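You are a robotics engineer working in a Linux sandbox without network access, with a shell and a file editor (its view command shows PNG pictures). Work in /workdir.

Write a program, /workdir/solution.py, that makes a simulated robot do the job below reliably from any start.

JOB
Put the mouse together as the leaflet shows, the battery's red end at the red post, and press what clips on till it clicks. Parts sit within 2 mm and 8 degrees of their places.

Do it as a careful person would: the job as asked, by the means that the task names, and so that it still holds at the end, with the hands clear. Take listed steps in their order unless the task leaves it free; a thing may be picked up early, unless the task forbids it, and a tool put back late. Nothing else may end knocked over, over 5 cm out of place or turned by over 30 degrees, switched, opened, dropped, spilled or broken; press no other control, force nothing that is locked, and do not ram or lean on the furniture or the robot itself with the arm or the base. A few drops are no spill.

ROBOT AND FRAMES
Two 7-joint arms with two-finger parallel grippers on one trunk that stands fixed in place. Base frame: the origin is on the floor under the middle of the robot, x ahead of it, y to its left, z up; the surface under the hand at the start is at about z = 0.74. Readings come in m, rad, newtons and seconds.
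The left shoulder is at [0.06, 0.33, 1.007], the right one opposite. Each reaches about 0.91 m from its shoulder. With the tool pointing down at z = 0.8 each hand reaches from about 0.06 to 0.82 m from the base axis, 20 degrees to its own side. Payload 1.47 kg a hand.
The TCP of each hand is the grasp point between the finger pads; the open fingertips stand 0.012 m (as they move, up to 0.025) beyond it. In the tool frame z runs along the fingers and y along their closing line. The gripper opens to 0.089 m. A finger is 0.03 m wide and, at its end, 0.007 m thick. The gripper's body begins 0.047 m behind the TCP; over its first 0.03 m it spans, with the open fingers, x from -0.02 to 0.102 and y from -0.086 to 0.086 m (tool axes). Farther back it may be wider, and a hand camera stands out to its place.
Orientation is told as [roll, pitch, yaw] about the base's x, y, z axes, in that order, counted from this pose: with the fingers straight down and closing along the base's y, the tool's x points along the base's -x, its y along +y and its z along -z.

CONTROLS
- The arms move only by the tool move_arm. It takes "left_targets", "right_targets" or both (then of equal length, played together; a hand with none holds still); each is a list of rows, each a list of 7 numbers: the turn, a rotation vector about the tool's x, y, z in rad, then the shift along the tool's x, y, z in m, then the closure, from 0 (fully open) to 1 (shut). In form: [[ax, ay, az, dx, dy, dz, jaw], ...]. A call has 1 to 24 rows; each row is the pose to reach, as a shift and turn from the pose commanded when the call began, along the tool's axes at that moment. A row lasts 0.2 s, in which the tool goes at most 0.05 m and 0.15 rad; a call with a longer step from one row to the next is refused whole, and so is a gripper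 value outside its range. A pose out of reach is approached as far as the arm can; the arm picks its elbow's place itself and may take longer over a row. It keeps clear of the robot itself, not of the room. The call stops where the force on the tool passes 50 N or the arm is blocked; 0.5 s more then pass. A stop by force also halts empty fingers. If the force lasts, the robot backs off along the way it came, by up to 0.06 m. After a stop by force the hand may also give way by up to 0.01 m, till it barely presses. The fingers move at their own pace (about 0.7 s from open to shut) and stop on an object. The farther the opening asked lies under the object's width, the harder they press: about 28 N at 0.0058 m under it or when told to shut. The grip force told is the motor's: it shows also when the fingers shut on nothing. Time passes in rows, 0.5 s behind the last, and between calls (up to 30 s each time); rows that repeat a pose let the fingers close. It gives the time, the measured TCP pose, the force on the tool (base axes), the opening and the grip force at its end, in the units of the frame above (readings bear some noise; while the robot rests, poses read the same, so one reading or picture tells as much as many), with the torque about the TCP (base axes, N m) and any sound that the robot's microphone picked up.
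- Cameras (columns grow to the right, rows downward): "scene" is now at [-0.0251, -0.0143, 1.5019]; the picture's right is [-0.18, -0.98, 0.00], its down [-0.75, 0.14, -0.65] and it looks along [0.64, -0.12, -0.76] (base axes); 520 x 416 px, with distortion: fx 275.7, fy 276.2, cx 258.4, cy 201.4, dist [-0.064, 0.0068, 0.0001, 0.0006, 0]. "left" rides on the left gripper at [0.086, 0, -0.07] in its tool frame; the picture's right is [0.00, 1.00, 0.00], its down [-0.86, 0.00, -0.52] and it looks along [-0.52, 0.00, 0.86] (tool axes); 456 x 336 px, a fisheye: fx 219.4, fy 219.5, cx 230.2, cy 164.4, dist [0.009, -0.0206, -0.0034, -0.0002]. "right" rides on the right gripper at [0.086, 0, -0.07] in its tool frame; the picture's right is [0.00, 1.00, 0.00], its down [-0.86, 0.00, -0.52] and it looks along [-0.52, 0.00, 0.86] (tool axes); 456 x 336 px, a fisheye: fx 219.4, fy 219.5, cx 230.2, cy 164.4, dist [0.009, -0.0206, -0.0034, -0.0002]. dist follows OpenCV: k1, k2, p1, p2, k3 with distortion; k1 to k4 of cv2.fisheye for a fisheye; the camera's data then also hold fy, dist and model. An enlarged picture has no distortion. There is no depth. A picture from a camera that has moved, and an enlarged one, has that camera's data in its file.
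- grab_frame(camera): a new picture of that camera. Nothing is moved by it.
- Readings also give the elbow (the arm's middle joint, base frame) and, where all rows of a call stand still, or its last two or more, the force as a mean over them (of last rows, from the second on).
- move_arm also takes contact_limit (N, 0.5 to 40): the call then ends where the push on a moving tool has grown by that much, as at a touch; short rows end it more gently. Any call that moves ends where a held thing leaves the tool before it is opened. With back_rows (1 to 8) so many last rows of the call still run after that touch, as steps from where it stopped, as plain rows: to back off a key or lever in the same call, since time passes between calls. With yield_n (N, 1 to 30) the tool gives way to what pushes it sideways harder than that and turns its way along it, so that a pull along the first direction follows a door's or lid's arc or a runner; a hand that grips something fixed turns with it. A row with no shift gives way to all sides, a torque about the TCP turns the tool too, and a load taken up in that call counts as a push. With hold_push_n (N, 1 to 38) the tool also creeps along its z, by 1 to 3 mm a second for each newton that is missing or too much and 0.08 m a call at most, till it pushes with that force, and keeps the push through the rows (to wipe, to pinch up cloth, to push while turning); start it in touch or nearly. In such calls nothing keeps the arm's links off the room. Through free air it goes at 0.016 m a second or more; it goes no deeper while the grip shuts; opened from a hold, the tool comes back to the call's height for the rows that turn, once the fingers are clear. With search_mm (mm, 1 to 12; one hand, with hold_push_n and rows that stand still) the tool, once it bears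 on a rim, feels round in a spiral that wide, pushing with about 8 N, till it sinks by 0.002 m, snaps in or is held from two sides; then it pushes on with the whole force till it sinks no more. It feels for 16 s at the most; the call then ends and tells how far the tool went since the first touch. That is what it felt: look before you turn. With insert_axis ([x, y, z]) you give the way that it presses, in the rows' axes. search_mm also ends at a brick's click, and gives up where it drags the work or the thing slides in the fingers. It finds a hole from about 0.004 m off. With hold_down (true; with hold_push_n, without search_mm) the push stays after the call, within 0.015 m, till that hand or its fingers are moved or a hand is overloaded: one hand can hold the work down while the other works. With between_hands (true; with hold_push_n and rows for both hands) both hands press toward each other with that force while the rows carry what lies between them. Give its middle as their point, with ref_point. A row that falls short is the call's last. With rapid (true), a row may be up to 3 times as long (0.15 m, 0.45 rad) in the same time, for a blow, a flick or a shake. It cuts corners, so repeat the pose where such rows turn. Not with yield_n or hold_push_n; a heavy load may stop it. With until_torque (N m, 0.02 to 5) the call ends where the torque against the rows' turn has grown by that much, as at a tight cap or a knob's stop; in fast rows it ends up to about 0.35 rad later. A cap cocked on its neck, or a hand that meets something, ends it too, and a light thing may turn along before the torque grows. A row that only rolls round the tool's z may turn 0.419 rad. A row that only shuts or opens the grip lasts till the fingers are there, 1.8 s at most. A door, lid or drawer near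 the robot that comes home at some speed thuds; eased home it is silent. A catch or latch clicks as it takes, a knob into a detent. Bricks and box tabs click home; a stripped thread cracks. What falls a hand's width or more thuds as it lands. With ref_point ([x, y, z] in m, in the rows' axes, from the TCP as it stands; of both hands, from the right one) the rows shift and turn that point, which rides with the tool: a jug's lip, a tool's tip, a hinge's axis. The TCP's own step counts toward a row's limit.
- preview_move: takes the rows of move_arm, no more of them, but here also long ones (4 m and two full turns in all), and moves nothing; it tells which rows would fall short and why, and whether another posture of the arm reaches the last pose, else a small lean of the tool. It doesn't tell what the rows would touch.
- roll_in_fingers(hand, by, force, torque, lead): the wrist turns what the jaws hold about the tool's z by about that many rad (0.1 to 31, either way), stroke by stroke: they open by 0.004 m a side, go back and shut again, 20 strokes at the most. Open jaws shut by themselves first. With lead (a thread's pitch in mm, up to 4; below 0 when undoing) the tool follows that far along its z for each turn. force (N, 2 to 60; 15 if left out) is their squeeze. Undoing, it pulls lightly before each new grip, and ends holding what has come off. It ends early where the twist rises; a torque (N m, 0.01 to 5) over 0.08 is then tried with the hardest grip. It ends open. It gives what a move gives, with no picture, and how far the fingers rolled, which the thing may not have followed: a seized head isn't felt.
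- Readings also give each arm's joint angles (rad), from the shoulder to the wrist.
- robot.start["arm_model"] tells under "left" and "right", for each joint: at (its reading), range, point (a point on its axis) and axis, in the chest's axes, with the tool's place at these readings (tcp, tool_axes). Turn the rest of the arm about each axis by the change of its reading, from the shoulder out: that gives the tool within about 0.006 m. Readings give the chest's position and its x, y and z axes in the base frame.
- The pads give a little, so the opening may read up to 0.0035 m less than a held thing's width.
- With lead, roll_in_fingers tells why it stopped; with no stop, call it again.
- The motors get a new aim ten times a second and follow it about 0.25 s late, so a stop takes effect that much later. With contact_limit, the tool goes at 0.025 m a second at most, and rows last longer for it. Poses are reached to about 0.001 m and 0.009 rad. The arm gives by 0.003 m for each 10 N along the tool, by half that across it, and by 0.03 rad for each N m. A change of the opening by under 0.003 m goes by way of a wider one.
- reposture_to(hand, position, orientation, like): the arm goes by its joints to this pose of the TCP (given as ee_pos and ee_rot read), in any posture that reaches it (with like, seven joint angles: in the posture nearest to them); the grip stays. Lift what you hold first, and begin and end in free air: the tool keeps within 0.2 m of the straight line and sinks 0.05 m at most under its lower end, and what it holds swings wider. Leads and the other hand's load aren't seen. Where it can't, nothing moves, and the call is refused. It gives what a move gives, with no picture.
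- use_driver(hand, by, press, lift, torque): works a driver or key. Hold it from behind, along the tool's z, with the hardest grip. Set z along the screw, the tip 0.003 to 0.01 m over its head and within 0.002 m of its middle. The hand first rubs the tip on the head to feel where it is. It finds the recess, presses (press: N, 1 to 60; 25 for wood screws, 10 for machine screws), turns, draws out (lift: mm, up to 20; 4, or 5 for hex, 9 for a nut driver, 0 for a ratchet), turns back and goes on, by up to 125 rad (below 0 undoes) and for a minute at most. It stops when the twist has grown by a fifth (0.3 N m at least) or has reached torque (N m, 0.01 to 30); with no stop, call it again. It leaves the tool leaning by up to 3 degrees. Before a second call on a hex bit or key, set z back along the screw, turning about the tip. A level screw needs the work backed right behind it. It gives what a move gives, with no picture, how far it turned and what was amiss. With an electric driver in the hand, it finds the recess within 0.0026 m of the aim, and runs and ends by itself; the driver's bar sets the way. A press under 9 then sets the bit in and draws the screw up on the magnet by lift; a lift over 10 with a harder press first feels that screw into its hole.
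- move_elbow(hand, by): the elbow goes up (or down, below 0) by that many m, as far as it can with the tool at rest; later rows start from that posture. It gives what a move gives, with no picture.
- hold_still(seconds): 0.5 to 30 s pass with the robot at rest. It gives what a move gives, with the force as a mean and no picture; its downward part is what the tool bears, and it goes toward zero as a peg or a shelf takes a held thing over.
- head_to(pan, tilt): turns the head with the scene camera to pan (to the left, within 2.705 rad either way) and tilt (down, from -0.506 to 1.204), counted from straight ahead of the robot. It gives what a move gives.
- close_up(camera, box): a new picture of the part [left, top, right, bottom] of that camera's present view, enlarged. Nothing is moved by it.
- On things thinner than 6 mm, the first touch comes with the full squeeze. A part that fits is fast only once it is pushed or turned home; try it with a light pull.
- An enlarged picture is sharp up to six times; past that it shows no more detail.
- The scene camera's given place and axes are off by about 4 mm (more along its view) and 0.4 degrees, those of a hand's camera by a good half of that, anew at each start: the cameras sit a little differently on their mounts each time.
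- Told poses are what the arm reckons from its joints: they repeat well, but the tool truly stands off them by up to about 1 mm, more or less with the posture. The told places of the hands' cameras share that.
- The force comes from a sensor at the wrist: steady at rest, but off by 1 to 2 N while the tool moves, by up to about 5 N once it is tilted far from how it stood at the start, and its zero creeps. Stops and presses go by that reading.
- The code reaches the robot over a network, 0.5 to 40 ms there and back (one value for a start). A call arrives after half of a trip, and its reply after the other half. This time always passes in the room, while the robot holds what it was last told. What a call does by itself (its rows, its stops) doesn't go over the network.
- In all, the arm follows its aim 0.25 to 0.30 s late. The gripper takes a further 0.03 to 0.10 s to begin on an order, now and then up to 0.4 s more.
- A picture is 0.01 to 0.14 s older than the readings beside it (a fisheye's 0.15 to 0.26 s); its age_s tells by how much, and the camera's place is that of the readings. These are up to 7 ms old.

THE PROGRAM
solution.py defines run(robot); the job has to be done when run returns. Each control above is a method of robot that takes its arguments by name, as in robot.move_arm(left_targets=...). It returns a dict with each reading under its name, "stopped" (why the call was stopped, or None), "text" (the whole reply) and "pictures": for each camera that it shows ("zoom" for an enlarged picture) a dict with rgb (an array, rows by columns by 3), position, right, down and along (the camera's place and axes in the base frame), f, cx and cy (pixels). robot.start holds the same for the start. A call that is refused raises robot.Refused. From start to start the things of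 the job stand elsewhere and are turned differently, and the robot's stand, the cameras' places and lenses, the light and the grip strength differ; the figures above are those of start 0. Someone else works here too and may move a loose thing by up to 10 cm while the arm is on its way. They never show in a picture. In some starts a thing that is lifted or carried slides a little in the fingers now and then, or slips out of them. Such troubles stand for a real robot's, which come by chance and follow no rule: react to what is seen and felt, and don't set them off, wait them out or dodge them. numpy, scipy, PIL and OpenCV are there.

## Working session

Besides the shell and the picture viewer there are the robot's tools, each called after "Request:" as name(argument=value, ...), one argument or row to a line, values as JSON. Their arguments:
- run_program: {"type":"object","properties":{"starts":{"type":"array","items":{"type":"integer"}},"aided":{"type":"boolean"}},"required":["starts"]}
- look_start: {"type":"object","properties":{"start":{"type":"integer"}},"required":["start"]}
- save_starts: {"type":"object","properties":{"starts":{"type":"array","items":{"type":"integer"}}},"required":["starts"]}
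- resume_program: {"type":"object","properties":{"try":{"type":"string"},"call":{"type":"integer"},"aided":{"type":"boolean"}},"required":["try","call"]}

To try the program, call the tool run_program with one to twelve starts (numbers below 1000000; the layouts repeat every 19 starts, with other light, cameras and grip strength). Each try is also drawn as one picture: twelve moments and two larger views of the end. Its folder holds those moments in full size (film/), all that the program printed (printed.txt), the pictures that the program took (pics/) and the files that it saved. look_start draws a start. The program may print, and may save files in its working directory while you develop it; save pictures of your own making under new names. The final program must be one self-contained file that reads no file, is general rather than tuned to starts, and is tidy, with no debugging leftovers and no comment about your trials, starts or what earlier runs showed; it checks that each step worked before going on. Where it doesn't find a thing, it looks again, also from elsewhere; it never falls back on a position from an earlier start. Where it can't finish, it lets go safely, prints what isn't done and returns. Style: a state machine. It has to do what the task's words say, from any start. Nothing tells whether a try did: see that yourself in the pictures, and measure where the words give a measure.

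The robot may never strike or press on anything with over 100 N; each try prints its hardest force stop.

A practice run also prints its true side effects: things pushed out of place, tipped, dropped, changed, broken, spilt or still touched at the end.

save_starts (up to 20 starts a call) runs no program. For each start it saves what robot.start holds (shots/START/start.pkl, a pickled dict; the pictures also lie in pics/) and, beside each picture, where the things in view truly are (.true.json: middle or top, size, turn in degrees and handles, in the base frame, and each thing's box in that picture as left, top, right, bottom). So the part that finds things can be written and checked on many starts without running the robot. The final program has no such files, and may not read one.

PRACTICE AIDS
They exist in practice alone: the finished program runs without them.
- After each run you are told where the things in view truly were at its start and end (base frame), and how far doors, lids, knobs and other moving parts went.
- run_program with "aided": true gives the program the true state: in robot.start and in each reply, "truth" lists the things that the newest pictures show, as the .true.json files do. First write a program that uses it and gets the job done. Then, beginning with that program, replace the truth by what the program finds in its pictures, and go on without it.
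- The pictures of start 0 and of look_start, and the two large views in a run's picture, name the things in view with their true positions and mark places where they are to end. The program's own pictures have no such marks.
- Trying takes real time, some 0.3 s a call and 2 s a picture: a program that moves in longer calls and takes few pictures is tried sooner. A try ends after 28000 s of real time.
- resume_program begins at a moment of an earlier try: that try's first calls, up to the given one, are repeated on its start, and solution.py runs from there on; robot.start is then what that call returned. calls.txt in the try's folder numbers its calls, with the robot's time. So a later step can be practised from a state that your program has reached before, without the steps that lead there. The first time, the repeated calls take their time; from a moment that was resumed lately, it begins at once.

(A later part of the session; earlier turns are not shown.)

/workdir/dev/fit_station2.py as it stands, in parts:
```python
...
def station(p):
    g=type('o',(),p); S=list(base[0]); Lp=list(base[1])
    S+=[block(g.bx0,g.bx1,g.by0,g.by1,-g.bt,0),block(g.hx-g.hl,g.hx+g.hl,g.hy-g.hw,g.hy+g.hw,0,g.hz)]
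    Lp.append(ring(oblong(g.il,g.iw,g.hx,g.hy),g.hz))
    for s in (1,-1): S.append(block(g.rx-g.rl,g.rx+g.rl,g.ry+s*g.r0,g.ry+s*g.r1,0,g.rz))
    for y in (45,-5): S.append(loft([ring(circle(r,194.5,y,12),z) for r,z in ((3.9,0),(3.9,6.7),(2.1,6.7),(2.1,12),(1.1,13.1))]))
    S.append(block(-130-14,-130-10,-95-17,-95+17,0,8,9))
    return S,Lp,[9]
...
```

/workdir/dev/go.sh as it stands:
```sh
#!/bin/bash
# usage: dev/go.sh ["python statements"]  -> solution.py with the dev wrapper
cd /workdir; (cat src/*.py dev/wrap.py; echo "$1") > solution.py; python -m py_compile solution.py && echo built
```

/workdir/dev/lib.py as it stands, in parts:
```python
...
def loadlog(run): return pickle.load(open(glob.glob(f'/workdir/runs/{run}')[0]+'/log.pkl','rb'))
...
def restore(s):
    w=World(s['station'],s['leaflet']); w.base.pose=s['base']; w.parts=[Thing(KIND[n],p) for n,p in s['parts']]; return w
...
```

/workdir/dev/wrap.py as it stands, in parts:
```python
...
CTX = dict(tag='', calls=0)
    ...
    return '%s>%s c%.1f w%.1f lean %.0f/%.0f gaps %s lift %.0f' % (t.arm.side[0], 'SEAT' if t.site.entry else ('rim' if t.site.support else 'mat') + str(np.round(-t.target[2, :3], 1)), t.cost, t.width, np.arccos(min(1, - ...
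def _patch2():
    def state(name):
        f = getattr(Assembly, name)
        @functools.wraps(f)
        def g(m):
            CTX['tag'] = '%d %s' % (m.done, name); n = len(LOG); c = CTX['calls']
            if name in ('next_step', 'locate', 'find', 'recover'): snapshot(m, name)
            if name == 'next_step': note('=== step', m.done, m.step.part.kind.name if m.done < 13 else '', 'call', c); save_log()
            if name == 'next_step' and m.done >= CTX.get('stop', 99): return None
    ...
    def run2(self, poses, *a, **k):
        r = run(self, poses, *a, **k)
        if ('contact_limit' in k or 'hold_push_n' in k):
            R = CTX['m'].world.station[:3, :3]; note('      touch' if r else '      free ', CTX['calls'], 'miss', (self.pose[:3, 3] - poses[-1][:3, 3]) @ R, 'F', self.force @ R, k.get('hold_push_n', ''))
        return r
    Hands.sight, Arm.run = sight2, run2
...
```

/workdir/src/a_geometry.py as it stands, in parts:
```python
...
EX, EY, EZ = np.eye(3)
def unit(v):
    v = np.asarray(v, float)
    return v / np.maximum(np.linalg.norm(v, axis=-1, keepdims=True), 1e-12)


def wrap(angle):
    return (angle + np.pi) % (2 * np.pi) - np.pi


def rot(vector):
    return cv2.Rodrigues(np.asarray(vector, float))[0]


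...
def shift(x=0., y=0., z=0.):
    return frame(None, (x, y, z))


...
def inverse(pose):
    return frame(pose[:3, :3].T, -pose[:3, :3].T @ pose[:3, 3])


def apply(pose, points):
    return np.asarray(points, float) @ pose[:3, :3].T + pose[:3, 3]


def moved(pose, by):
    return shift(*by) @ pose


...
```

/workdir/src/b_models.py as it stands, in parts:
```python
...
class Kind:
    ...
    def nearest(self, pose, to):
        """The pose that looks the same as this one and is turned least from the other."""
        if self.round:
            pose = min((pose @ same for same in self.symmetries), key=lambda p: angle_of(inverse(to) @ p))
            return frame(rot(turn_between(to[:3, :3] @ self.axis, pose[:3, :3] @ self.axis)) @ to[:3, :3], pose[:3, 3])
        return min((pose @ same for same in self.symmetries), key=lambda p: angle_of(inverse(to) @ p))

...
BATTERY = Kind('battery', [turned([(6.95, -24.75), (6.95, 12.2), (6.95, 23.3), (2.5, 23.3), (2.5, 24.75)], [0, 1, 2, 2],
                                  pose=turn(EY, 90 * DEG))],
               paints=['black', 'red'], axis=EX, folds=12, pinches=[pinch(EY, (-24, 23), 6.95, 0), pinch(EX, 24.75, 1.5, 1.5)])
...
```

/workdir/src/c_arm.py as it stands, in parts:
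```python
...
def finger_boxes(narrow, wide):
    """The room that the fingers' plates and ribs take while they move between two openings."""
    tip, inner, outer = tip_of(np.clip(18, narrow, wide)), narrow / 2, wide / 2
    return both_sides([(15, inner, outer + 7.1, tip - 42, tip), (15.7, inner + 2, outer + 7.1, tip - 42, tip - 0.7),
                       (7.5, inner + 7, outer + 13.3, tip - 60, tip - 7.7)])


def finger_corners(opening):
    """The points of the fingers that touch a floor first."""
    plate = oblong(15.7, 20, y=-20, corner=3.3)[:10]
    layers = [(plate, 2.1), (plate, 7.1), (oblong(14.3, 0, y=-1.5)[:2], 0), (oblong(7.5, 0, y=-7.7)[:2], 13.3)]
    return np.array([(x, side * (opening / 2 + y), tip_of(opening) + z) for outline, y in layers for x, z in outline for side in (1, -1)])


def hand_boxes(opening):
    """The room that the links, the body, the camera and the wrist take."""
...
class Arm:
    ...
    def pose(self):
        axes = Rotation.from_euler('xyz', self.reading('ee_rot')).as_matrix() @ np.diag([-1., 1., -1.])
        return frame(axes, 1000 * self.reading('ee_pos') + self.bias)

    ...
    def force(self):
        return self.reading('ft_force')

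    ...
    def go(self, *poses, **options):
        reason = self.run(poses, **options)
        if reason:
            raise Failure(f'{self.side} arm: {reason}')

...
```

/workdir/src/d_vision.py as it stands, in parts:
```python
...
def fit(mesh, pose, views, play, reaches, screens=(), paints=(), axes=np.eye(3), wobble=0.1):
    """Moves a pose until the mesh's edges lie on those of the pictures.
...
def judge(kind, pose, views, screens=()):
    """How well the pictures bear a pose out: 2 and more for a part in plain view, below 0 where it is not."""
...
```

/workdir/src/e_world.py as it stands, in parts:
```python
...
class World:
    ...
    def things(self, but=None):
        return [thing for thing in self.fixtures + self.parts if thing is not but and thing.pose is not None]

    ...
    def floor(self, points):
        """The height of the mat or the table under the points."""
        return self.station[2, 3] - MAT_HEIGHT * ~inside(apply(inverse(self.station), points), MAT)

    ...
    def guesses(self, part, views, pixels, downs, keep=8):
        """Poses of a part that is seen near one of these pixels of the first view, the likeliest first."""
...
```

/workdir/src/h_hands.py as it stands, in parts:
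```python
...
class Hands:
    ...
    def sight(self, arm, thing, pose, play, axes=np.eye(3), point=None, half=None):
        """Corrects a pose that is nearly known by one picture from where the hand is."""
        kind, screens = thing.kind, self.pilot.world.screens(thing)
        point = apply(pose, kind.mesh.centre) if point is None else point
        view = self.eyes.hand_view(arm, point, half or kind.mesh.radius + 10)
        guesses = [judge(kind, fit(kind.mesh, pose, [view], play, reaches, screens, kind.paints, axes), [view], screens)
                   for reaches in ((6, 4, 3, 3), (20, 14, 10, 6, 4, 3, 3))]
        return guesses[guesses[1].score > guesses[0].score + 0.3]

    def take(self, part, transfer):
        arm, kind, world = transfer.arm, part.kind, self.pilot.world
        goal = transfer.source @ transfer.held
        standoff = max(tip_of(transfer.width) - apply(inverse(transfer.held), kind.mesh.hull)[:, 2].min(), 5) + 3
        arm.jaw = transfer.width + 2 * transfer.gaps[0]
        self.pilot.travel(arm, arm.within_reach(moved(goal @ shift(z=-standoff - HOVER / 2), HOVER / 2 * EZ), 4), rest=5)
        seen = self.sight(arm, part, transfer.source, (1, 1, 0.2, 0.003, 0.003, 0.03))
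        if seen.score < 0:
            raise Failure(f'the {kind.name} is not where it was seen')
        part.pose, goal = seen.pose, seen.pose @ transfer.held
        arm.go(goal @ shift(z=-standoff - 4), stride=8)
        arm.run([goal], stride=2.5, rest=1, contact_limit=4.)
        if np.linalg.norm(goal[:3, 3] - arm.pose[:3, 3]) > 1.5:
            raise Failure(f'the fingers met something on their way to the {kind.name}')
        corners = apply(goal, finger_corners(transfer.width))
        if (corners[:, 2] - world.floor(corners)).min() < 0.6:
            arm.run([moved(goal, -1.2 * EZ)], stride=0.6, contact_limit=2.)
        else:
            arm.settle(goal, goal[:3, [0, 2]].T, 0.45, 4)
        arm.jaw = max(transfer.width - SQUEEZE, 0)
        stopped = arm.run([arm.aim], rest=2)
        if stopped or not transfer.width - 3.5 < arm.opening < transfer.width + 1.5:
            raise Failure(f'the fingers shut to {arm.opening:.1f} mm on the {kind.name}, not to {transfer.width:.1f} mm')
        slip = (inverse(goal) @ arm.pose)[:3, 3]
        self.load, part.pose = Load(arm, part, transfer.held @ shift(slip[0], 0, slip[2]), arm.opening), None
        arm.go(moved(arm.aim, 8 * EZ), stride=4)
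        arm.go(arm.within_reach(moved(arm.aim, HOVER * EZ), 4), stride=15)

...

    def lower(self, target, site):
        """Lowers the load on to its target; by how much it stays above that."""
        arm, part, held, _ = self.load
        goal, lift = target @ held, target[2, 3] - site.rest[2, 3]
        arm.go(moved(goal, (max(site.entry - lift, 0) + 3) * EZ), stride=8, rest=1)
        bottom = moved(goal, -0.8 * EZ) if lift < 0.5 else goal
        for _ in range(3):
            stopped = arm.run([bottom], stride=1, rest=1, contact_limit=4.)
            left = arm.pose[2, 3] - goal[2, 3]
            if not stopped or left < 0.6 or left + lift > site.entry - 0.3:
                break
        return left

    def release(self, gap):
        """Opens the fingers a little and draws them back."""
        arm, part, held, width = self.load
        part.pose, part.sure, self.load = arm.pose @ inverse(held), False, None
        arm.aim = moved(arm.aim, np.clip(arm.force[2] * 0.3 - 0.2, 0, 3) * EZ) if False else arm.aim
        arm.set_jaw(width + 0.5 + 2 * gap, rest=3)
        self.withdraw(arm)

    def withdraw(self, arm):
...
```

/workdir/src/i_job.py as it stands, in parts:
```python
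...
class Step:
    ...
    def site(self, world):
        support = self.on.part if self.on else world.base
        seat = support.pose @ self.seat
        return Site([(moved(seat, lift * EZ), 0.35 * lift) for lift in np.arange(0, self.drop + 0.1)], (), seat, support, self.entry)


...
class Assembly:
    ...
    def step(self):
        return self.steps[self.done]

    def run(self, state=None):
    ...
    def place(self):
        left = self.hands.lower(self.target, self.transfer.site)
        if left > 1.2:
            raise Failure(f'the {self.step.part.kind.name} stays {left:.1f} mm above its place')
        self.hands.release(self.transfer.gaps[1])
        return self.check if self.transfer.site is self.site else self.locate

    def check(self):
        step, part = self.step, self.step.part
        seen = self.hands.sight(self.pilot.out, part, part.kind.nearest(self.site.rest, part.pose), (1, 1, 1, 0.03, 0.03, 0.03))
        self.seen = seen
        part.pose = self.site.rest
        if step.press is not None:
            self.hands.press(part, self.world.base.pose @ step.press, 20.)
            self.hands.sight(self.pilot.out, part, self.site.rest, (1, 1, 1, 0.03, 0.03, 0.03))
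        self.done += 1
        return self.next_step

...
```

```bash
cd /workdir; cat src/g_planner.py; cat dev/lib.py dev/ov.py dev/t7.py
```

```text
# ---------------------------------------------------------------- planning the grips

OFFSETS = np.arange(-22., 22.5)  # of the fingers, sideways from the middle of what they pinch
DEPTHS = np.arange(0, 13, 0.5)  # of the fingers, beyond the least that holds
LEAST_OVERLAP = 1.7
# Room kept round the fingers, how far each stands off the part while open, and what it costs to have no more.
MARGINS = ((2.5, 3., 0.), (1.6, 2., 0.3), (1., 1.4, 0.8), (0.6, 1., 1.6), (0.25, 0.7, 3.), (-0.3, 0.5, 6.))
HAND_MARGIN = 4.
TRANSFER_COST = 3.
STEEPEST_LEAN = 65 * DEG

Grip = collections.namedtuple('Grip', 'pose width costs')
Stance = collections.namedtuple('Stance', 'site pose grip costs margins reach')
Transfer = collections.namedtuple('Transfer', 'arm held width source target site gaps cost')


class Site:
    """A place for a part: the poses in which it can be let go there and is taken again, each with a cost.

    The site is on a support.  A part starts into it at the entry height over its pose at rest.
    """

    def __init__(self, arrivals=(), departures=(), rest=None, support=None, entry=0.):
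        self.arrivals, self.departures, self.rest, self.support, self.entry = arrivals, departures, rest, support, entry


def depth_limits(points, boxes, margin):
    """For each offset, how far the boxes can go along z before a point comes within the margin of them."""
    limits = np.full(len(OFFSETS), np.inf)
    x, y, z = points.T
    for low, high in boxes:
        middle, half = (low[0] + high[0]) / 2, (high[0] - low[0]) / 2 + margin
        near = (y > low[1] - margin) & (y < high[1] + margin) & (z < high[2] + margin + DEPTHS[-1])
        near &= np.abs(x - middle) < half + OFFSETS[-1]
        if near.any():
            lowest = np.full(2001, np.inf)
            np.minimum.at(lowest, np.round((x[near] - middle) * 10).astype(int) + 1000, z[near])
            lowest = minimum_filter1d(lowest, 2 * int(half * 10) + 1)
            limits = np.minimum(limits, lowest[(OFFSETS * 10).astype(int) + 1000] - high[2] - margin)
    return limits


@functools.cache
def grips_of(kind):
    """For each way to pinch a part and each direction to come from: what each offset and depth of the fingers costs."""
    grips, symmetries = [], np.array(kind.symmetries)[:, :3, :3]
    for (axis, faces), angle, side in itertools.product(kind.pinches, np.arange(36) * 10 * DEG, (1, -1)):
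        along = rot(axis * angle) @ unit(np.cross(axis, EX if abs(axis[2]) > 0.9 else np.cross(axis, EZ)))
        pose = frame(np.c_[np.cross(side * axis, along), side * axis, along], np.mean([face.mean(0) for face in faces], 0))
        local = [apply(inverse(pose), face) for face in faces]
        width = abs(local[0][:, 1].mean() - local[1][:, 1].mean())
        if any(abs(grip.width - width) < 0.01 and np.abs(symmetries @ grip.pose[:3, :3] - pose[:3, :3]).max((1, 2)).min() < 0.01
               for grip in grips):
            continue
        pad_end = max(face[:, 2].min() for face in local) + LEAST_OVERLAP + DEPTHS
        overlaps = [np.minimum(PAD_HALF - np.abs(face[:, 0] - OFFSETS[:, None, None]),
                               np.minimum(pad_end[:, None] - face[:, 2], face[:, 2] - pad_end[:, None] + PAD_LENGTH))
                    for face in local]
        overlap = np.minimum(*(face.max(2) for face in overlaps))
        covered = np.mean([np.clip(face / 2, 0, 1).mean(2) for face in overlaps], 0)
        costs = 2.5 * np.exp(LEAST_OVERLAP - overlap) + 1.5 * (1 - covered) + 0.02 * np.abs(OFFSETS[:, None])
        pose = pose @ shift(z=pad_end[0] + PAD_SETBACK - tip_of(width))
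        own, boxes = apply(inverse(pose), kind.cloud), hand_boxes(width)
        beside = np.concatenate([finger_boxes(width, width + 6), boxes[:4]])
        limits = np.minimum(depth_limits(own[np.abs(own[:, 1]) > width / 2 + 0.8], beside, 0.7), depth_limits(own, boxes[4:], 3))
        costs[(overlap < LEAST_OVERLAP - 0.01) | (DEPTHS > limits[:, None])] = np.inf
        if np.isfinite(costs).any():
            grips.append(Grip(pose, width, costs))
    return grips


class Planner:
    """Finds the cheapest chain of transfers that brings a part from where it lies to a site."""

    def __init__(self, world, arms):
        self.world, self.arms = world, arms

    def floor_limits(self, tool, corners):
        """For each offset, how far some corners can go along the tool before they are on the mat or the table."""
        corners = apply(tool, corners)
        corners = corners[np.argsort(corners[:, 2])[:40]] + OFFSETS[:, None, None] * tool[:3, 0]
        to_mat = (self.world.station[2, 3] - corners[..., 2:]) / tool[2, 2]
        return ((self.world.floor(corners + to_mat * tool[:3, 2]) - corners[..., 2]) / tool[2, 2]).min(1)

    def clearance_costs(self, tool, grip, points):
        """What each offset and depth costs among the points, and which of the margins it leaves."""
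        costs, margins = np.full(grip.costs.shape, np.inf), np.zeros(grip.costs.shape, int)
        over_floor = (DEPTHS - self.floor_limits(tool, finger_corners(grip.width))[:, None]) * tool[2, 2]
        allowed = np.isfinite(grip.costs) & (over_floor > -0.4)
        if allowed.any():
            local, boxes = apply(inverse(tool), points), hand_boxes(grip.width + 4)
            limits = np.minimum(depth_limits(local, boxes, HAND_MARGIN),
                                self.floor_limits(tool, corners_of(boxes)) + HAND_MARGIN / tool[2, 2])
            allowed &= DEPTHS <= limits[:, None]
            local = local[(np.abs(local) < [42, grip.width / 2 + 20, 45]).all(1)]
            for k, (margin, gap, cost) in enumerate(MARGINS):
                if allowed.any():
                    limits = depth_limits(local, finger_boxes(grip.width - 0.6, grip.width + 2 * gap), margin)
                    free = allowed & (DEPTHS <= limits[:, None])
                    costs[free], margins[free] = cost + 0.7 * np.exp(-over_floor[free] / 0.7), k
                    allowed &= ~free
        return costs, margins

    def stances(self, part, site, poses):
        """All the ways in which a hand can have a part in one of these poses, given with their costs."""
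        kind, grips, options = part.kind, grips_of(part.kind), []
        for (pose, cost), same in itertools.product(poses, kind.symmetries):
            pose = kind.levelled(pose) @ same
            for k, grip in enumerate(grips):
                tool = pose @ grip.pose
                if -tool[2, 2] > np.cos(STEEPEST_LEAN) and tool[2, 0] > -0.68 and abs(tool[2, 1]) < 0.55:
                    options.append((pose, cost, k, tool))
        if not options:
            return []
        reach = np.transpose([self.reach_costs(arm, [tool @ shift(z=4) for *_, tool in options]) for arm in self.arms])
        points = self.world.obstacles(apply(poses[0][0], kind.mesh.centre), part, kind.mesh.radius + 42, 330)
        found = []
        for (pose, cost, k, tool), arm_costs in zip(options, reach):
            if np.isfinite(arm_costs).any():
                costs, margins = self.clearance_costs(tool, grips[k], points)
                if np.isfinite(costs).any():
                    lean = np.arccos(min(-tool[2, 2], 1)) / (40 * DEG)
                    found.append(Stance(site, pose, k, costs + cost + 0.6 * lean ** 2 + 3 * abs(tool[2, 1]), margins, arm_costs))
        return found

    @staticmethod
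    def reach_costs(arm, poses):
        joints, reached = arm.solve(poses)
        slack = np.array([arm.slack(pose) for pose in poses])
        strain = 1.5 * np.exp(-np.maximum(slack, 0) / 15) + 0.03 * joints[:, 6] ** 2 + 0.2 * joints[:, 4] ** 2
        return np.where(reached & (slack > 5), strain, np.inf)

    def cheapest(self, kind, departures, arrivals, onward):
        """For each site that a part leaves, its cheapest transfers, where going on from a site costs so much."""
        grips, ends, found = grips_of(kind), collections.defaultdict(list), collections.defaultdict(list)
        for stance in arrivals:
            if stance.site in onward:
                ends[stance.grip].append(stance)
        for k, stances in ends.items():
            for a, arm in enumerate(self.arms):
                totals = np.array([stance.costs + stance.reach[a] + onward[stance.site] for stance in stances])
                which, least = totals.argmin(0), totals.min(0) + grips[k].costs + TRANSFER_COST
                for start in departures.get(k, ()):
                    costs = least + start.costs + start.reach[a]
                    cell = np.unravel_index(costs.argmin(), costs.shape)
                    if np.isfinite(costs[cell]):
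                        end = stances[which[cell]]
                        found[start.site].append(Transfer(
                            arm, grips[k].pose @ shift(OFFSETS[cell[0]], 0, DEPTHS[cell[1]]), grips[k].width, start.pose,
                            end.pose, end.site, [MARGINS[stance.margins[cell]][1] for stance in (start, end)], costs[cell]))
        return {site: sorted(transfers, key=lambda transfer: transfer.cost) for site, transfers in found.items()}

    def transfers(self, part, goals):
        """The first transfers of the chains that take a part to one of the goals, the cheapest chain first."""
        kind, here = part.kind, Site()
        departures, onward = collections.defaultdict(list), {goal: 0. for goal in goals}
        for stance in self.stances(part, here, [(part.pose, 0.)]):
            departures[stance.grip].append(stance)
        if not departures:
            return []
        arrivals = [stance for goal in goals for stance in self.stances(part, goal, goal.arrivals)]
        found = self.cheapest(kind, departures, arrivals, onward)
        least = min(((stance.costs + grips_of(kind)[stance.grip].costs).min() + stance.reach.min() for stance in arrivals), default=0)
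        for rounds, sites in enumerate((self.open_sites, self.rim_sites), 2):
            if here in found and found[here][0].cost < least + rounds * (TRANSFER_COST + 1.5):
                break
            for site in sites(part):
                stances = self.stances(part, site, site.arrivals)
                arrivals += stances
                for stance in self.stances(part, site, site.departures) if site.departures else stances:
                    departures[stance.grip].append(stance)
            for _ in range(5):
                found = self.cheapest(kind, departures, arrivals, onward)
                onward.update({site: transfers[0].cost for site, transfers in found.items() if site is not here})
        return found.get(here, [])

    def clear_spots(self, part, rows, count):
        """Free places on the mat, on some rows along it, that are handy for both arms."""
        world = self.world
        grid = apply(world.station, list(itertools.product(np.arange(-240, 241, 10), rows, [0])))
        free = cKDTree(np.vstack([apply(thing.pose, thing.kind.sparse) for thing in world.things(part)])).query(grid)[0]
        merit = np.minimum(free, part.kind.mesh.radius + 45) - 0.15 * np.max(
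            [np.linalg.norm(grid - arm.shoulder, axis=1) for arm in self.arms], 0)
        spots = []
        for _ in range(count):
            spots.append(grid[merit.argmax()])
            merit[np.linalg.norm(grid - spots[-1], axis=1) < 100] = -np.inf
        return spots

    def on_mat(self, kind, spot, down, yaw):
        attitude = self.world.station[:3, :3] @ rot(EZ * yaw) @ rot(turn_between(down, -EZ))
        middle = spot - ((kind.mesh.hull - kind.mesh.centre) @ attitude[2]).min() * EZ
        return frame(attitude, middle - attitude @ kind.mesh.centre)

    def fits(self, part, pose):
        """Whether a part in this pose keeps clear of the other things."""
        points = np.vstack([apply(thing.pose, thing.kind.sparse) for thing in self.world.things(part)])
        return part.kind.depth(apply(inverse(pose), points[np.linalg.norm(points - pose[:3, 3], axis=1) < 90])).max(initial=-9) < -4

    def open_sites(self, part):
        """Sites within the mat at which a part can be set down to be taken again."""
        kind = part.kind
        for spot, laying in itertools.product(self.clear_spots(part, np.arange(-135, 61, 10), 2), kind.layings):
            for yaw in np.arange(12 // kind.folds_about(laying.down)) * 30 * DEG:
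                pose, rest = (self.on_mat(kind, spot, side, yaw) for side in (laying.down, laying.rest))
                if self.fits(part, pose):
                    yield Site([(pose, laying.cost)], [(rest, 0.)] if laying.cost else (), rest)

    def rim_sites(self, part):
        """Such sites at the mat's near rim."""
        kind, world = part.kind, self.world
        for spot, laying in itertools.product(self.clear_spots(part, [MAT[2] + 5], 3), kind.layings):
            for ledge in laying.ledges:
                rim = np.cross(ledge, laying.down)
                along = rot(turn_between(laying.down, -EZ)) @ rim
                pose = self.on_mat(kind, spot, laying.down, -np.arctan2(along[1], along[0]))
                points = apply(inverse(world.station) @ pose, kind.mesh.hull)
                pose = moved(pose, (MAT[2] + laying.margin - points[points[:, 2] < 1, 1].min()) * world.station[:3, 1])
                if self.fits(part, pose):
                    yield Site([(moved(pose, lift * EZ), 0.5 + 0.7 * lift) for lift in (0, 1, 2)], [(pose, 0.)], pose, world.board)
import glob,pickle,time,sys
for f in sorted(glob.glob('/workdir/src/*.py')): exec(compile(open(f).read(),f,'exec'))
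np.set_printoptions(suppress=True,precision=2,linewidth=200)
def loadlog(run): return pickle.load(open(glob.glob(f'/workdir/runs/{run}')[0]+'/log.pkl','rb'))
def told(p): return frame(Rotation.from_matrix(np.array([p['right'],p['down'],p['along']]).T).as_matrix(),np.array(p['position'])*1000)
def balanced(rgb):
    m=mat_pixels(rgb); return (rgb*(MAT_COLOUR/np.median(rgb[m],axis=0)) if m.mean()>.03 else rgb*1.).astype('f4')
def mosaic(P):
    f=min(p['f'] for p in P)
    lo=np.min([(-p['cx']*f/p['f'],-p['cy']*f/p['f']) for p in P],0); hi=np.max([((p['rgb'].shape[1]-p['cx'])*f/p['f'],(p['rgb'].shape[0]-p['cy'])*f/p['f']) for p in P],0)
    W,H=(hi-lo).astype(int); im=np.zeros((H,W,3),'u1')
    for p in P:
        k=f/p['f']; cv2.warpAffine(p['rgb'],np.array([[k,0,-lo[0]-k*p['cx']],[0,k,-lo[1]-k*p['cy']]]),(W,H),im,cv2.INTER_CUBIC,cv2.BORDER_TRANSPARENT)
    return View(balanced(im),f,-lo,told(P[0]))
def draw(view,items,scale=1,colour=(0,255,255)):
    im=cv2.resize(np.clip(view.rgb,0,255).astype('u1'),None,fx=scale,fy=scale,interpolation=cv2.INTER_CUBIC)
    for mesh,pose in items:
        pts=apply(pose,mesh.outline(apply(inverse(pose),view.eye),3/scale/view.focal)[0])
        for u in ((view.pixels(pts)+.5)*scale-.5).round().astype(int):
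            if 0<=u[0]<im.shape[1] and 0<=u[1]<im.shape[0]: im[u[1],u[0]]=colour
    return im
def show(ims,cols=1,out='/workdir/pics/m.png'):
    h=max(i.shape[0] for i in ims); w=max(i.shape[1] for i in ims); ims=[np.pad(i,((0,h-i.shape[0]),(0,w-i.shape[1]),(0,0))) for i in ims]
    while len(ims)%cols: ims.append(ims[0]*0)
    cv2.imwrite(out,np.vstack([np.hstack(ims[i:i+cols]) for i in range(0,len(ims),cols)])[...,::-1])
KIND={k.name:k for k in list(globals().values()) if isinstance(k,Kind)}
def unpack(l): return View((cv2.imdecode(l['jpg'],1)/.8).astype('f4'),l['focal'],l['centre'],l['pose'].copy(),[(FINGER,p) for p in l['fingers']])
def restore(s):
    w=World(s['station'],s['leaflet']); w.base.pose=s['base']; w.parts=[Thing(KIND[n],p) for n,p in s['parts']]; return w
def label(im,t): cv2.putText(im,t,(3,14),0,.45,(255,255,0),1); return im
# usage: ov.py RUN cols size [tag substrings or indices]
exec(open('/workdir/dev/lib.py').read())
L=loadlog(sys.argv[1]); cols=int(sys.argv[2]); size=int(sys.argv[3]); ims=[]; args=[a for a in sys.argv[4:] if a!='raw']
for i,l in enumerate(L):
    if 'jpg' not in l or not any((a.isdigit() and int(a)==i) or (not a.isdigit() and (' '+l['tag']).find(' '+a)>=0) for a in args): continue
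    v=unpack(l)
    if 'fit' in l: items=[(KIND[l['fit'][0]].mesh,l['fit'][1])]
    else:
        w=restore(l.get('after') or next((m for m in L[i:] if m['tag']!=l['tag']),l)['world']); items=[(t.kind.mesh,t.pose) for t in w.things() if v.within(v.pixels(t.middle),-50)]
    ims.append(label(draw(v,[] if 'raw' in sys.argv else items,size/v.rgb.shape[1]),'%d %s'%(i,l['tag'])))
show(ims,cols)
# offline planner check on located poses:  t7.py RUN [steps]
exec(open('/workdir/dev/t5.py').read().split("if __name__")[0])
def say(t,w,goal):
    a,b=t.source@t.held,t.target@t.held; d=-t.target[2,:3]
    return '%s>%s c%.1f w%.1f lean %.0f/%.0f gaps %s lift %.0f'%(t.arm.side[0],'SEAT' if t.site is goal else ('rim' if t.site.support else 'mat')+str(np.round(d,1)),t.cost,t.width,np.arccos(min(1,-a[2,2]))/DEG,np.arccos(min(1,-b[2,2]))/DEG,t.gaps,t.target[2,3]-t.site.rest[2,3])
def load(run):
    s=int(run.split('start')[1]); S=loadlog(run)[-1]['world']; w=World(S['station'],S['leaflet']); steps=leaflet_steps(); w.parts=[x.part for x in steps]
    for p,(_,q) in zip(w.parts,S['parts']): p.pose=q
    return s,w,steps
if __name__=='__main__':
  only=[int(a) for a in sys.argv[1:] if a.isdigit()]
  for run in [a for a in sys.argv[1:] if 'start' in a]:
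    s,w,steps=load(run); rig=Rig(FakeRobot(s)); pl=Planner(w,rig.arms)
    for i,step in enumerate(steps):
        t0=time.time(); out=[]; goal=step.site(w)
        for n in range(5 if not only or i in only else 0):
            ts=pl.transfers(step.part,[goal])
            if not ts: out.append('NO PLAN'); break
            out.append(say(ts[0],w,goal)); step.part.pose=ts[0].site.rest
            if ts[0].site is goal: break
        step.part.pose=goal.rest
        if out: print(s,i,step.part.kind.name[:10].ljust(10),'%.0fs'%(time.time()-t0),' | '.join(out),flush=True)
```

```bash
cd /workdir; python - <<'E'
p='src/h_hands.py'; s=open(p).read()
s=s.replace("""        guesses = [judge(kind, fit(kind.mesh, pose, [view], play, reaches, screens, kind.paints, axes), [view], screens)
                   for reaches in ((6, 4, 3, 3), (20, 14, 10, 6, 4, 3, 3))]
        return guesses[guesses[1].score > guesses[0].score + 0.3]
""","""        near, far = (judge(kind, fit(kind.mesh, pose, [view], play, reaches, screens, kind.paints, axes), [view], screens)
                     for reaches in ((6, 4, 3, 3), (20, 14, 10, 6, 4, 3, 3)))
        return far if far.score > near.score + 0.3 else near
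""")
s=s.replace("""        arm.aim = moved(arm.aim, np.clip(arm.force[2] * 0.3 - 0.2, 0, 3) * EZ) if False else arm.aim
""","")
open(p,'w').write(s)
E
dev/go.sh "RESUME=('020_start0',50)"
```

```text
built
```

Request:
resume_program(
  try="020_start0",
  call=50,
  aided=true,
)

```text
start 0: the program ran to its end; ended at 185 s after 44 calls; force stops 0; side effects: ms cell is still touched; picture: runs/021_start0/film.png
truly, at the start (base frame, m): blue receiver middle [0.618, 0.169, 0.759], turned -79.0 degrees; brass weight middle [0.776, 0.12, 0.759], turned 107.0 degrees; brass weight middle [0.683, 0.186, 0.759], turned 17.0 degrees; yellow lens middle [0.464, -0.149, 0.747], turned -3.0 degrees; mouse circuit board middle [0.572, 0.032, 0.767], turned -90.0 degrees; grey scroll wheel middle [0.732, -0.223, 0.764], turned -90.0 degrees; mouse battery middle [0.735, 0.197, 0.758], turned -128.0 degrees; white speed button middle [0.677, -0.262, 0.763], turned 165.0 degrees; pink button cover middle [0.553, -0.232, 0.761], turned 109.0 degrees; grey button cover middle [0.583, -0.065, 0.761], turned 161.0 degrees; pink palm shell middle [0.565, -0.339, 0.768], turned -156.0 degrees; blue t-shirt middle [0.569, 0.364, 0.773], its own corners (two of the hem, then the upper outer ends) [[0.689, 0.327, 0.746], [0.576, 0.426, 0.746], [0.557, 0.4, 0.745], [0.613, 0.289, 0.745]], the middle of its top edge [0.505, 0.388, 0.749], 20% lying open; green t-shirt middle [0.57, -0.572, 0.773], its own corners (two of the hem, then the upper outer ends) [[0.689, -0.609, 0.746], [0.577, -0.51, 0.746], [0.557, -0.536, 0.745], [0.613, -0.647, 0.745]], the middle of its top edge [0.505, -0.548, 0.749], 20% lying open; cream basket middle [0.582, 0.37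, 0.77], turned -90.0 degrees; green project board middle [0.637, -0.098, 0.753], turned -90.0 degrees; yellow basket middle [0.582, -0.566, 0.77], turned -90.0 degrees
truly, at the end (base frame, m): blue receiver middle [0.681, -0.07, 0.763], turned -90.0 degrees; brass weight middle [0.776, 0.12, 0.759], turned 107.0 degrees; brass weight middle [0.683, 0.186, 0.759], turned 17.0 degrees; yellow lens middle [0.464, -0.149, 0.747], turned -3.0 degrees; mouse circuit board middle [0.572, 0.032, 0.767], turned -90.0 degrees; grey scroll wheel middle [0.732, -0.223, 0.764], turned -90.0 degrees; mouse battery middle [0.667, -0.077, 0.767], turned -90.0 degrees; red microswitch middle [0.802, -0.06, 0.745], turned 180.0 degrees; red microswitch middle [0.683, 0.06, 0.756], turned -160.0 degrees; white speed button middle [0.677, -0.262, 0.763], turned 165.0 degrees; pink button cover middle [0.553, -0.232, 0.761], turned 109.0 degrees; grey button cover middle [0.583, -0.065, 0.761], turned 161.0 degrees; pink palm shell middle [0.565, -0.339, 0.768], turned -156.0 degrees; black mouse base middle [0.667, -0.098, 0.761], turned -90.0 degrees; green project board middle [0.637, -0.098, 0.753], turned -90.0 degrees; mouse leaflet middle [0.932, -0.098, 0.873], turned -90.0 degrees
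[  66]   located 2 [-267.33  -47.66   -0.11] e[  -0.     0.  -169.6] gap -0.11
[  66]   plan l>SEAT c4.0 w14.0 lean 10/10 gaps [3.0, 3.0] lift 0
[  70]     sight 0 take receiver score 4.9 shift [0.02 0.11 0.03] turn [-0.01 -0.01 -0.04] open 19.5
[  72]       free  59 miss [-0.02  0.62  0.03] F [-0.2 -0.2 -0.1] 
[  79]     sight 0 carry receiver score 4.1 shift [-0.14 -0.04 -0.34] turn [ 0.04  0.27 -0.13] open 14.3
[  80]     sight 0 carry base score 4.1 shift [0.09 0.05 0.06] turn [-0.01 -0.01 -0.27] open 14.3
[  83]       free  70 miss [-0.12 -0.23  0.31] F [0.  0.3 0.8] 
[  87]     sight 0 check receiver score 4.3 shift [0.26 0.4  0.89] turn [ 0.24 -0.29 -0.05] open 20.8
[  87] === step 1 battery call 74
[  95]   located 2 [-294.23   69.51    7.24] e[-180.     0.   -38.5] gap 0.29
[  97]   plan r>SEAT c10.3 w13.9 lean 40/40 gaps [3.0, 1.4] lift 4
[ 105]     sight 1 take battery score 3.9 shift [-0.58 -0.59  0.01] turn [ 0.   -0.    0.25] open 20.1
[ 108]       free  85 miss [ 0.85  0.77 -0.09] F [ 0.1 -0.1  0.5] 
[ 117]     sight 1 carry battery score 2.5 shift [ 0.41 -0.1  -0.05] turn [ 0.8   1.52 -1.04] open 13.9
[ 118]     sight 1 carry base score 1.9 shift [0.11 0.2  0.09] turn [ 0.01 -0.   -0.01] open 13.9
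[ 122]       free  94 miss [0.74 0.12 1.25] F [-1.7  -0.09  3.  ] 
place: the battery stays 1.2 mm above its place
[ 122] end
```

```bash
cd /workdir; python dev/ov.py 021_start0 4 400 0 1; cat runs/021_start0/calls.txt | tail -50 | cut -c1-200
```

```text
45 96.4 s move_arm
46 98.5 s move_arm
47 98.6 s close_up
48 99.5 s move_arm
49 101.6 s move_arm
50 101.6 s close_up
51 105.0 s move_arm
52 105.0 s close_up
53 110.5 s move_arm
54 112.0 s move_arm
55 112.0 s close_up
56 118.8 s move_arm
57 118.8 s close_up
58 120.2 s move_arm
59 122.3 s move_arm
60 123.4 s move_arm
61 124.5 s move_arm
62 125.6 s move_arm
63 127.0 s move_arm
64 127.9 s move_arm
65 128.8 s move_arm
66 131.8 s move_arm
67 131.8 s close_up
68 131.9 s close_up
69 133.7 s move_arm
70 136.3 s move_arm
71 137.8 s move_arm
72 138.9 s move_arm
73 141.0 s move_arm
74 141.0 s close_up
75 144.4 s move_arm
76 144.4 s close_up
77 150.0 s move_arm
78 151.5 s move_arm
79 151.5 s close_up
80 159.6 s move_arm
81 165.2 s move_arm
82 166.2 s move_arm
83 166.2 s close_up
84 167.6 s move_arm
85 170.1 s move_arm
86 171.2 s move_arm
87 173.1 s move_arm
88 174.1 s move_arm
89 175.0 s move_arm
90 180.2 s move_arm
91 180.2 s close_up
92 180.4 s close_up
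93 182.2 s move_arm
94 185.1 s move_arm
```

View /workdir/pics/m.png

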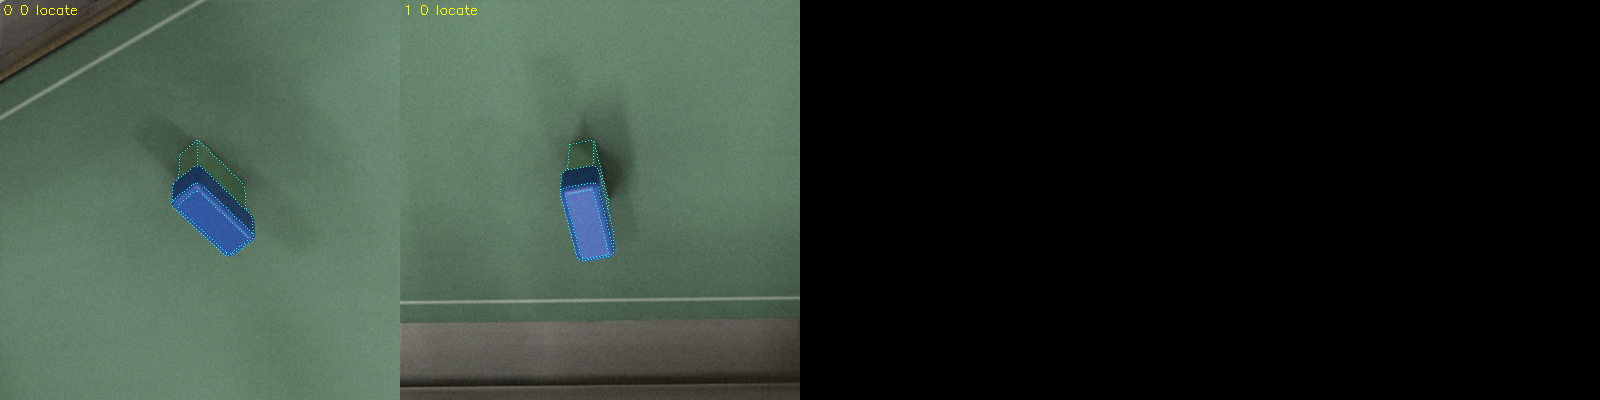

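```bash
cd /workdir; python dev/ov.py 021_start0 4 400 2 3 4 5 7 8 9 10
```

```text
(no output)
```

View /workdir/pics/m.png

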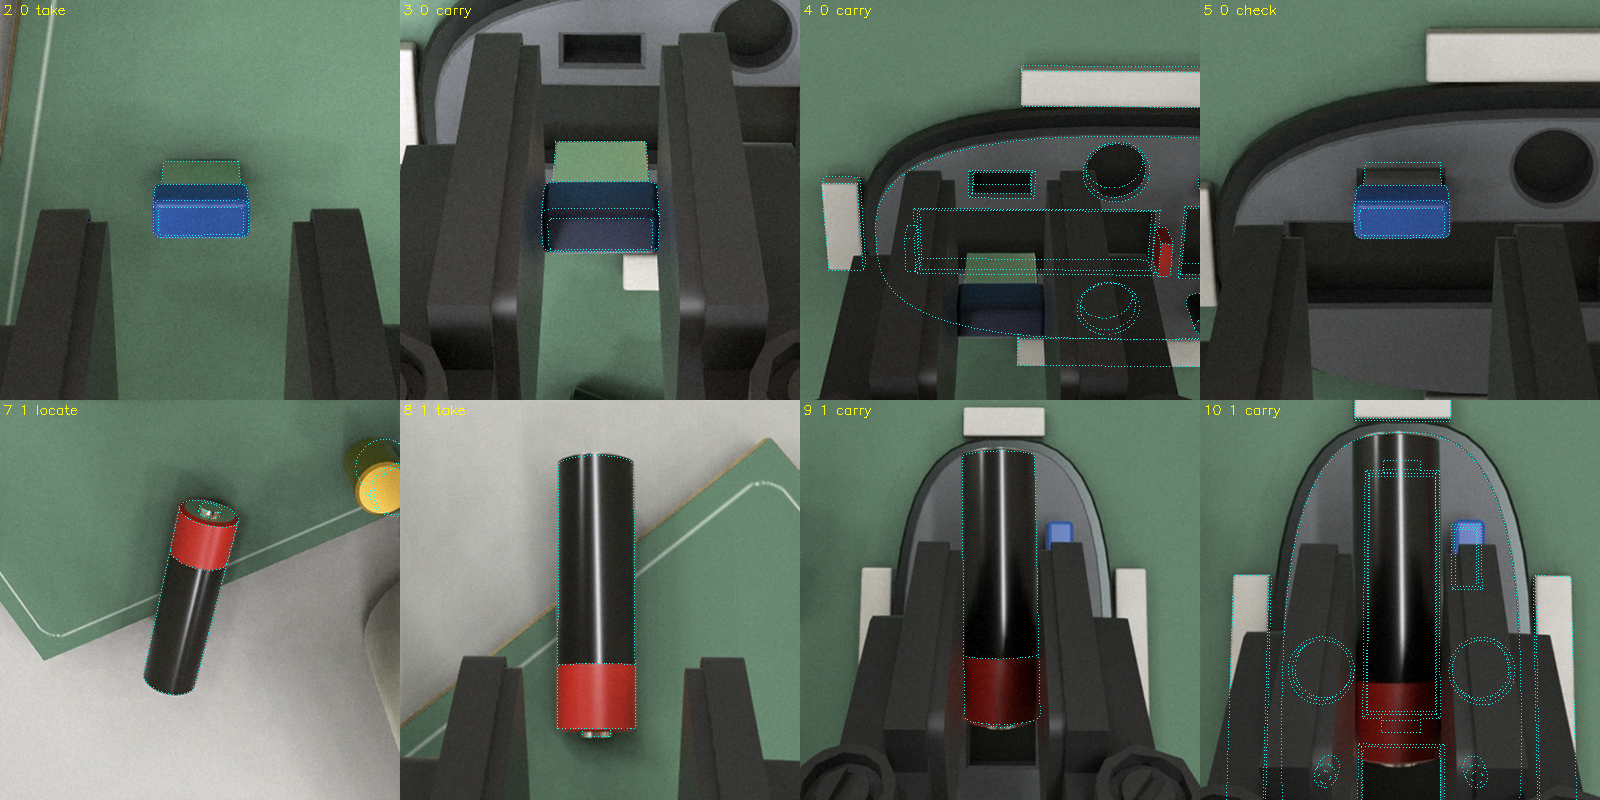

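```bash
cd /workdir; python - <<'E'
p='dev/wrap.py'; s=open(p).read()
s=s.replace("""k.get('hold_push_n', ''))
        return r""","""k.get('hold_push_n', ''), nearest(self))
        return r""")
s=s.replace("def _patch2():","""def nearest(arm):
    m = CTX['m']; w = m.world; load = m.hands.load; out = []; boxes = np.concatenate([finger_boxes(arm.opening, arm.opening), hand_boxes(arm.opening)]); S = inverse(w.station)
    best = (99, '', None, 0)
    for t in w.things():
        if np.linalg.norm(t.middle - arm.pose[:3, 3]) > 150 or (t is m.step.part and not load): continue
        P = apply(t.pose, t.kind.cloud); q = apply(inverse(arm.pose), P)
        for i, (lo, hi) in enumerate(boxes):
            e = np.maximum(lo - q, q - hi); d = np.linalg.norm(np.maximum(e, 0), axis=1) + np.minimum(e.max(1), 0)
            if d.min() < best[0]: best = (d.min(), t.kind.name, apply(S, P[d.argmin()]), i)
    c = apply(arm.pose, finger_corners(arm.opening)); out.append('floor %.1f' % (c[:, 2] - w.floor(c)).min())
    if best[0] < 3: out.append('finger %.1f %s %s box%d' % (best[0], best[1], np.round(best[2], 1), best[3]))
    return ' '.join(out)
def _patch2():""")
open(p,'w').write(s)
E
cat > /tmp/a.py <<'E'
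exec(open('/workdir/dev/lib.py').read())
L=loadlog('021_start0'); l=L[9]; w=restore(l['world'])
held=inverse(l['fit'][1])@l['tool']; planned=inverse(l['prior'])@l['tool']
target=L[10]['fit'][1]@shift(-21.5,0,15); target=BATTERY.nearest(target,l['prior'])
for name,tool in (('planned',target@planned),('goal',target@held),('actual',moved(target@held,w.station[:3,:3]@[.74,.12,1.25]))):
    boxes=finger_boxes(13.9,13.9); S=inverse(w.station)
    print(name,(S@tool)[:3])
    for t in (w.base,w.parts[0]):
        P=apply(t.pose,t.kind.cloud); q=apply(inverse(tool),P)
        for i,(lo,hi) in enumerate(boxes):
            e=np.maximum(lo-q,q-hi); d=np.linalg.norm(np.maximum(e,0),axis=1)+np.minimum(e.max(1),0)
            if d.min()<3: print('  ',t.kind.name,i,'%.2f'%d.min(),apply(S,P[d.argmin()]),q[d.argmin()])
E
python /tmp/a.py
```

```text
planned [[-0.77  0.   -0.64 -2.41]
 [ 0.    1.   -0.    0.28]
 [ 0.64 -0.   -0.77 39.93]]
   base 0 1.90 [-7.18 10.39  9.  ] [-16.21  10.2   26.73]
   base 1 1.96 [-7.09 -8.69  9.  ] [-16.31  -8.87  26.72]
   base 2 1.98 [-6.03 13.37  9.  ] [-17.08  13.18  25.99]
   base 3 2.06 [ -6.19 -12.27   9.  ] [-17.01 -12.45  26.15]
   receiver 0 2.31 [-22.8   14.23  21.  ] [ 3.48 14.   27.57]
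goal [[-0.78  0.02 -0.62 -2.79]
 [ 0.02  1.    0.01 -0.03]
 [ 0.62 -0.   -0.78 40.13]]
   base 0 1.97 [-6.42 14.11  9.  ] [-16.24  14.16  26.79]
   base 1 2.05 [-6.96 -8.13  9.  ] [-16.27  -8.08  26.87]
   base 2 2.09 [-5.31 13.49  9.  ] [-17.12  13.57  26.09]
   base 3 2.18 [ -6.13 -12.78   9.  ] [-17.02 -12.71  26.3 ]
   receiver 0 2.31 [-22.8   13.03  21.  ] [ 4.02 12.66 27.57]
actual [[-0.78  0.02 -0.62 -2.05]
 [ 0.02  1.    0.01  0.09]
 [ 0.62 -0.   -0.78 41.38]]
```

```bash
cd /workdir; python - <<'E'
p='src/h_hands.py'; s=open(p).read()
a=s.index("    def lower("); b=s.index("    def release(")
s=s[:a]+'''    def lower(self, target, site):
        """Lowers the load on to its target, giving way where it meets a rim; by how much it stays above the target."""
        arm, part, held, _ = self.load
        goal, lift = target @ held, target[2, 3] - site.rest[2, 3]
        arm.go(moved(goal, (max(site.entry - lift, 0) + 3) * EZ), stride=8, rest=2)
        free, aside = arm.force, np.zeros(3)
        for k in range(7):
            arm.run([moved(goal, aside - 0.8 * (lift < 0.5) * EZ)], stride=1, rest=2, contact_limit=4.)
            left, push = arm.pose[2, 3] - goal[2, 3], arm.force - free
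            if left < 0.9:
                break
            if np.linalg.norm(push[:2]) > 0.3 * max(push[2], 2):
                aside += 0.5 * unit(push * [1, 1, 0])
            elif left + lift < site.entry - 1.5:
                break
            else:
                aside = rot(EZ * 2.4 * k) @ EX * (0.6 + 0.15 * k)
                arm.go(moved(goal, aside + (left + 1.5) * EZ), rest=1)
        return left

'''+s[b:]
s=s.replace("""        arm.run([goal], stride=2.5, rest=1, contact_limit=4.)
        if np.linalg.norm(goal[:3, 3] - arm.pose[:3, 3]) > 1.5:
""","""        arm.run([goal], stride=2.5, rest=1, contact_limit=4.)
        if (inverse(arm.pose) @ goal)[2, 3] > 1.5:
""")
open(p,'w').write(s)
p='src/i_job.py'; s=open(p).read()
s=s.replace("if left > 1.2:","if left > 2.5:")
s=s.replace("(1, 1, 1, 0.03, 0.03, 0.03))\n        self.seen","(0.1, 0.1, 1, 0.03, 0.03, 0.03))\n        self.seen")
open(p,'w').write(s)
E
dev/go.sh "RESUME=('021_start0',74)"
```

```text
built
```

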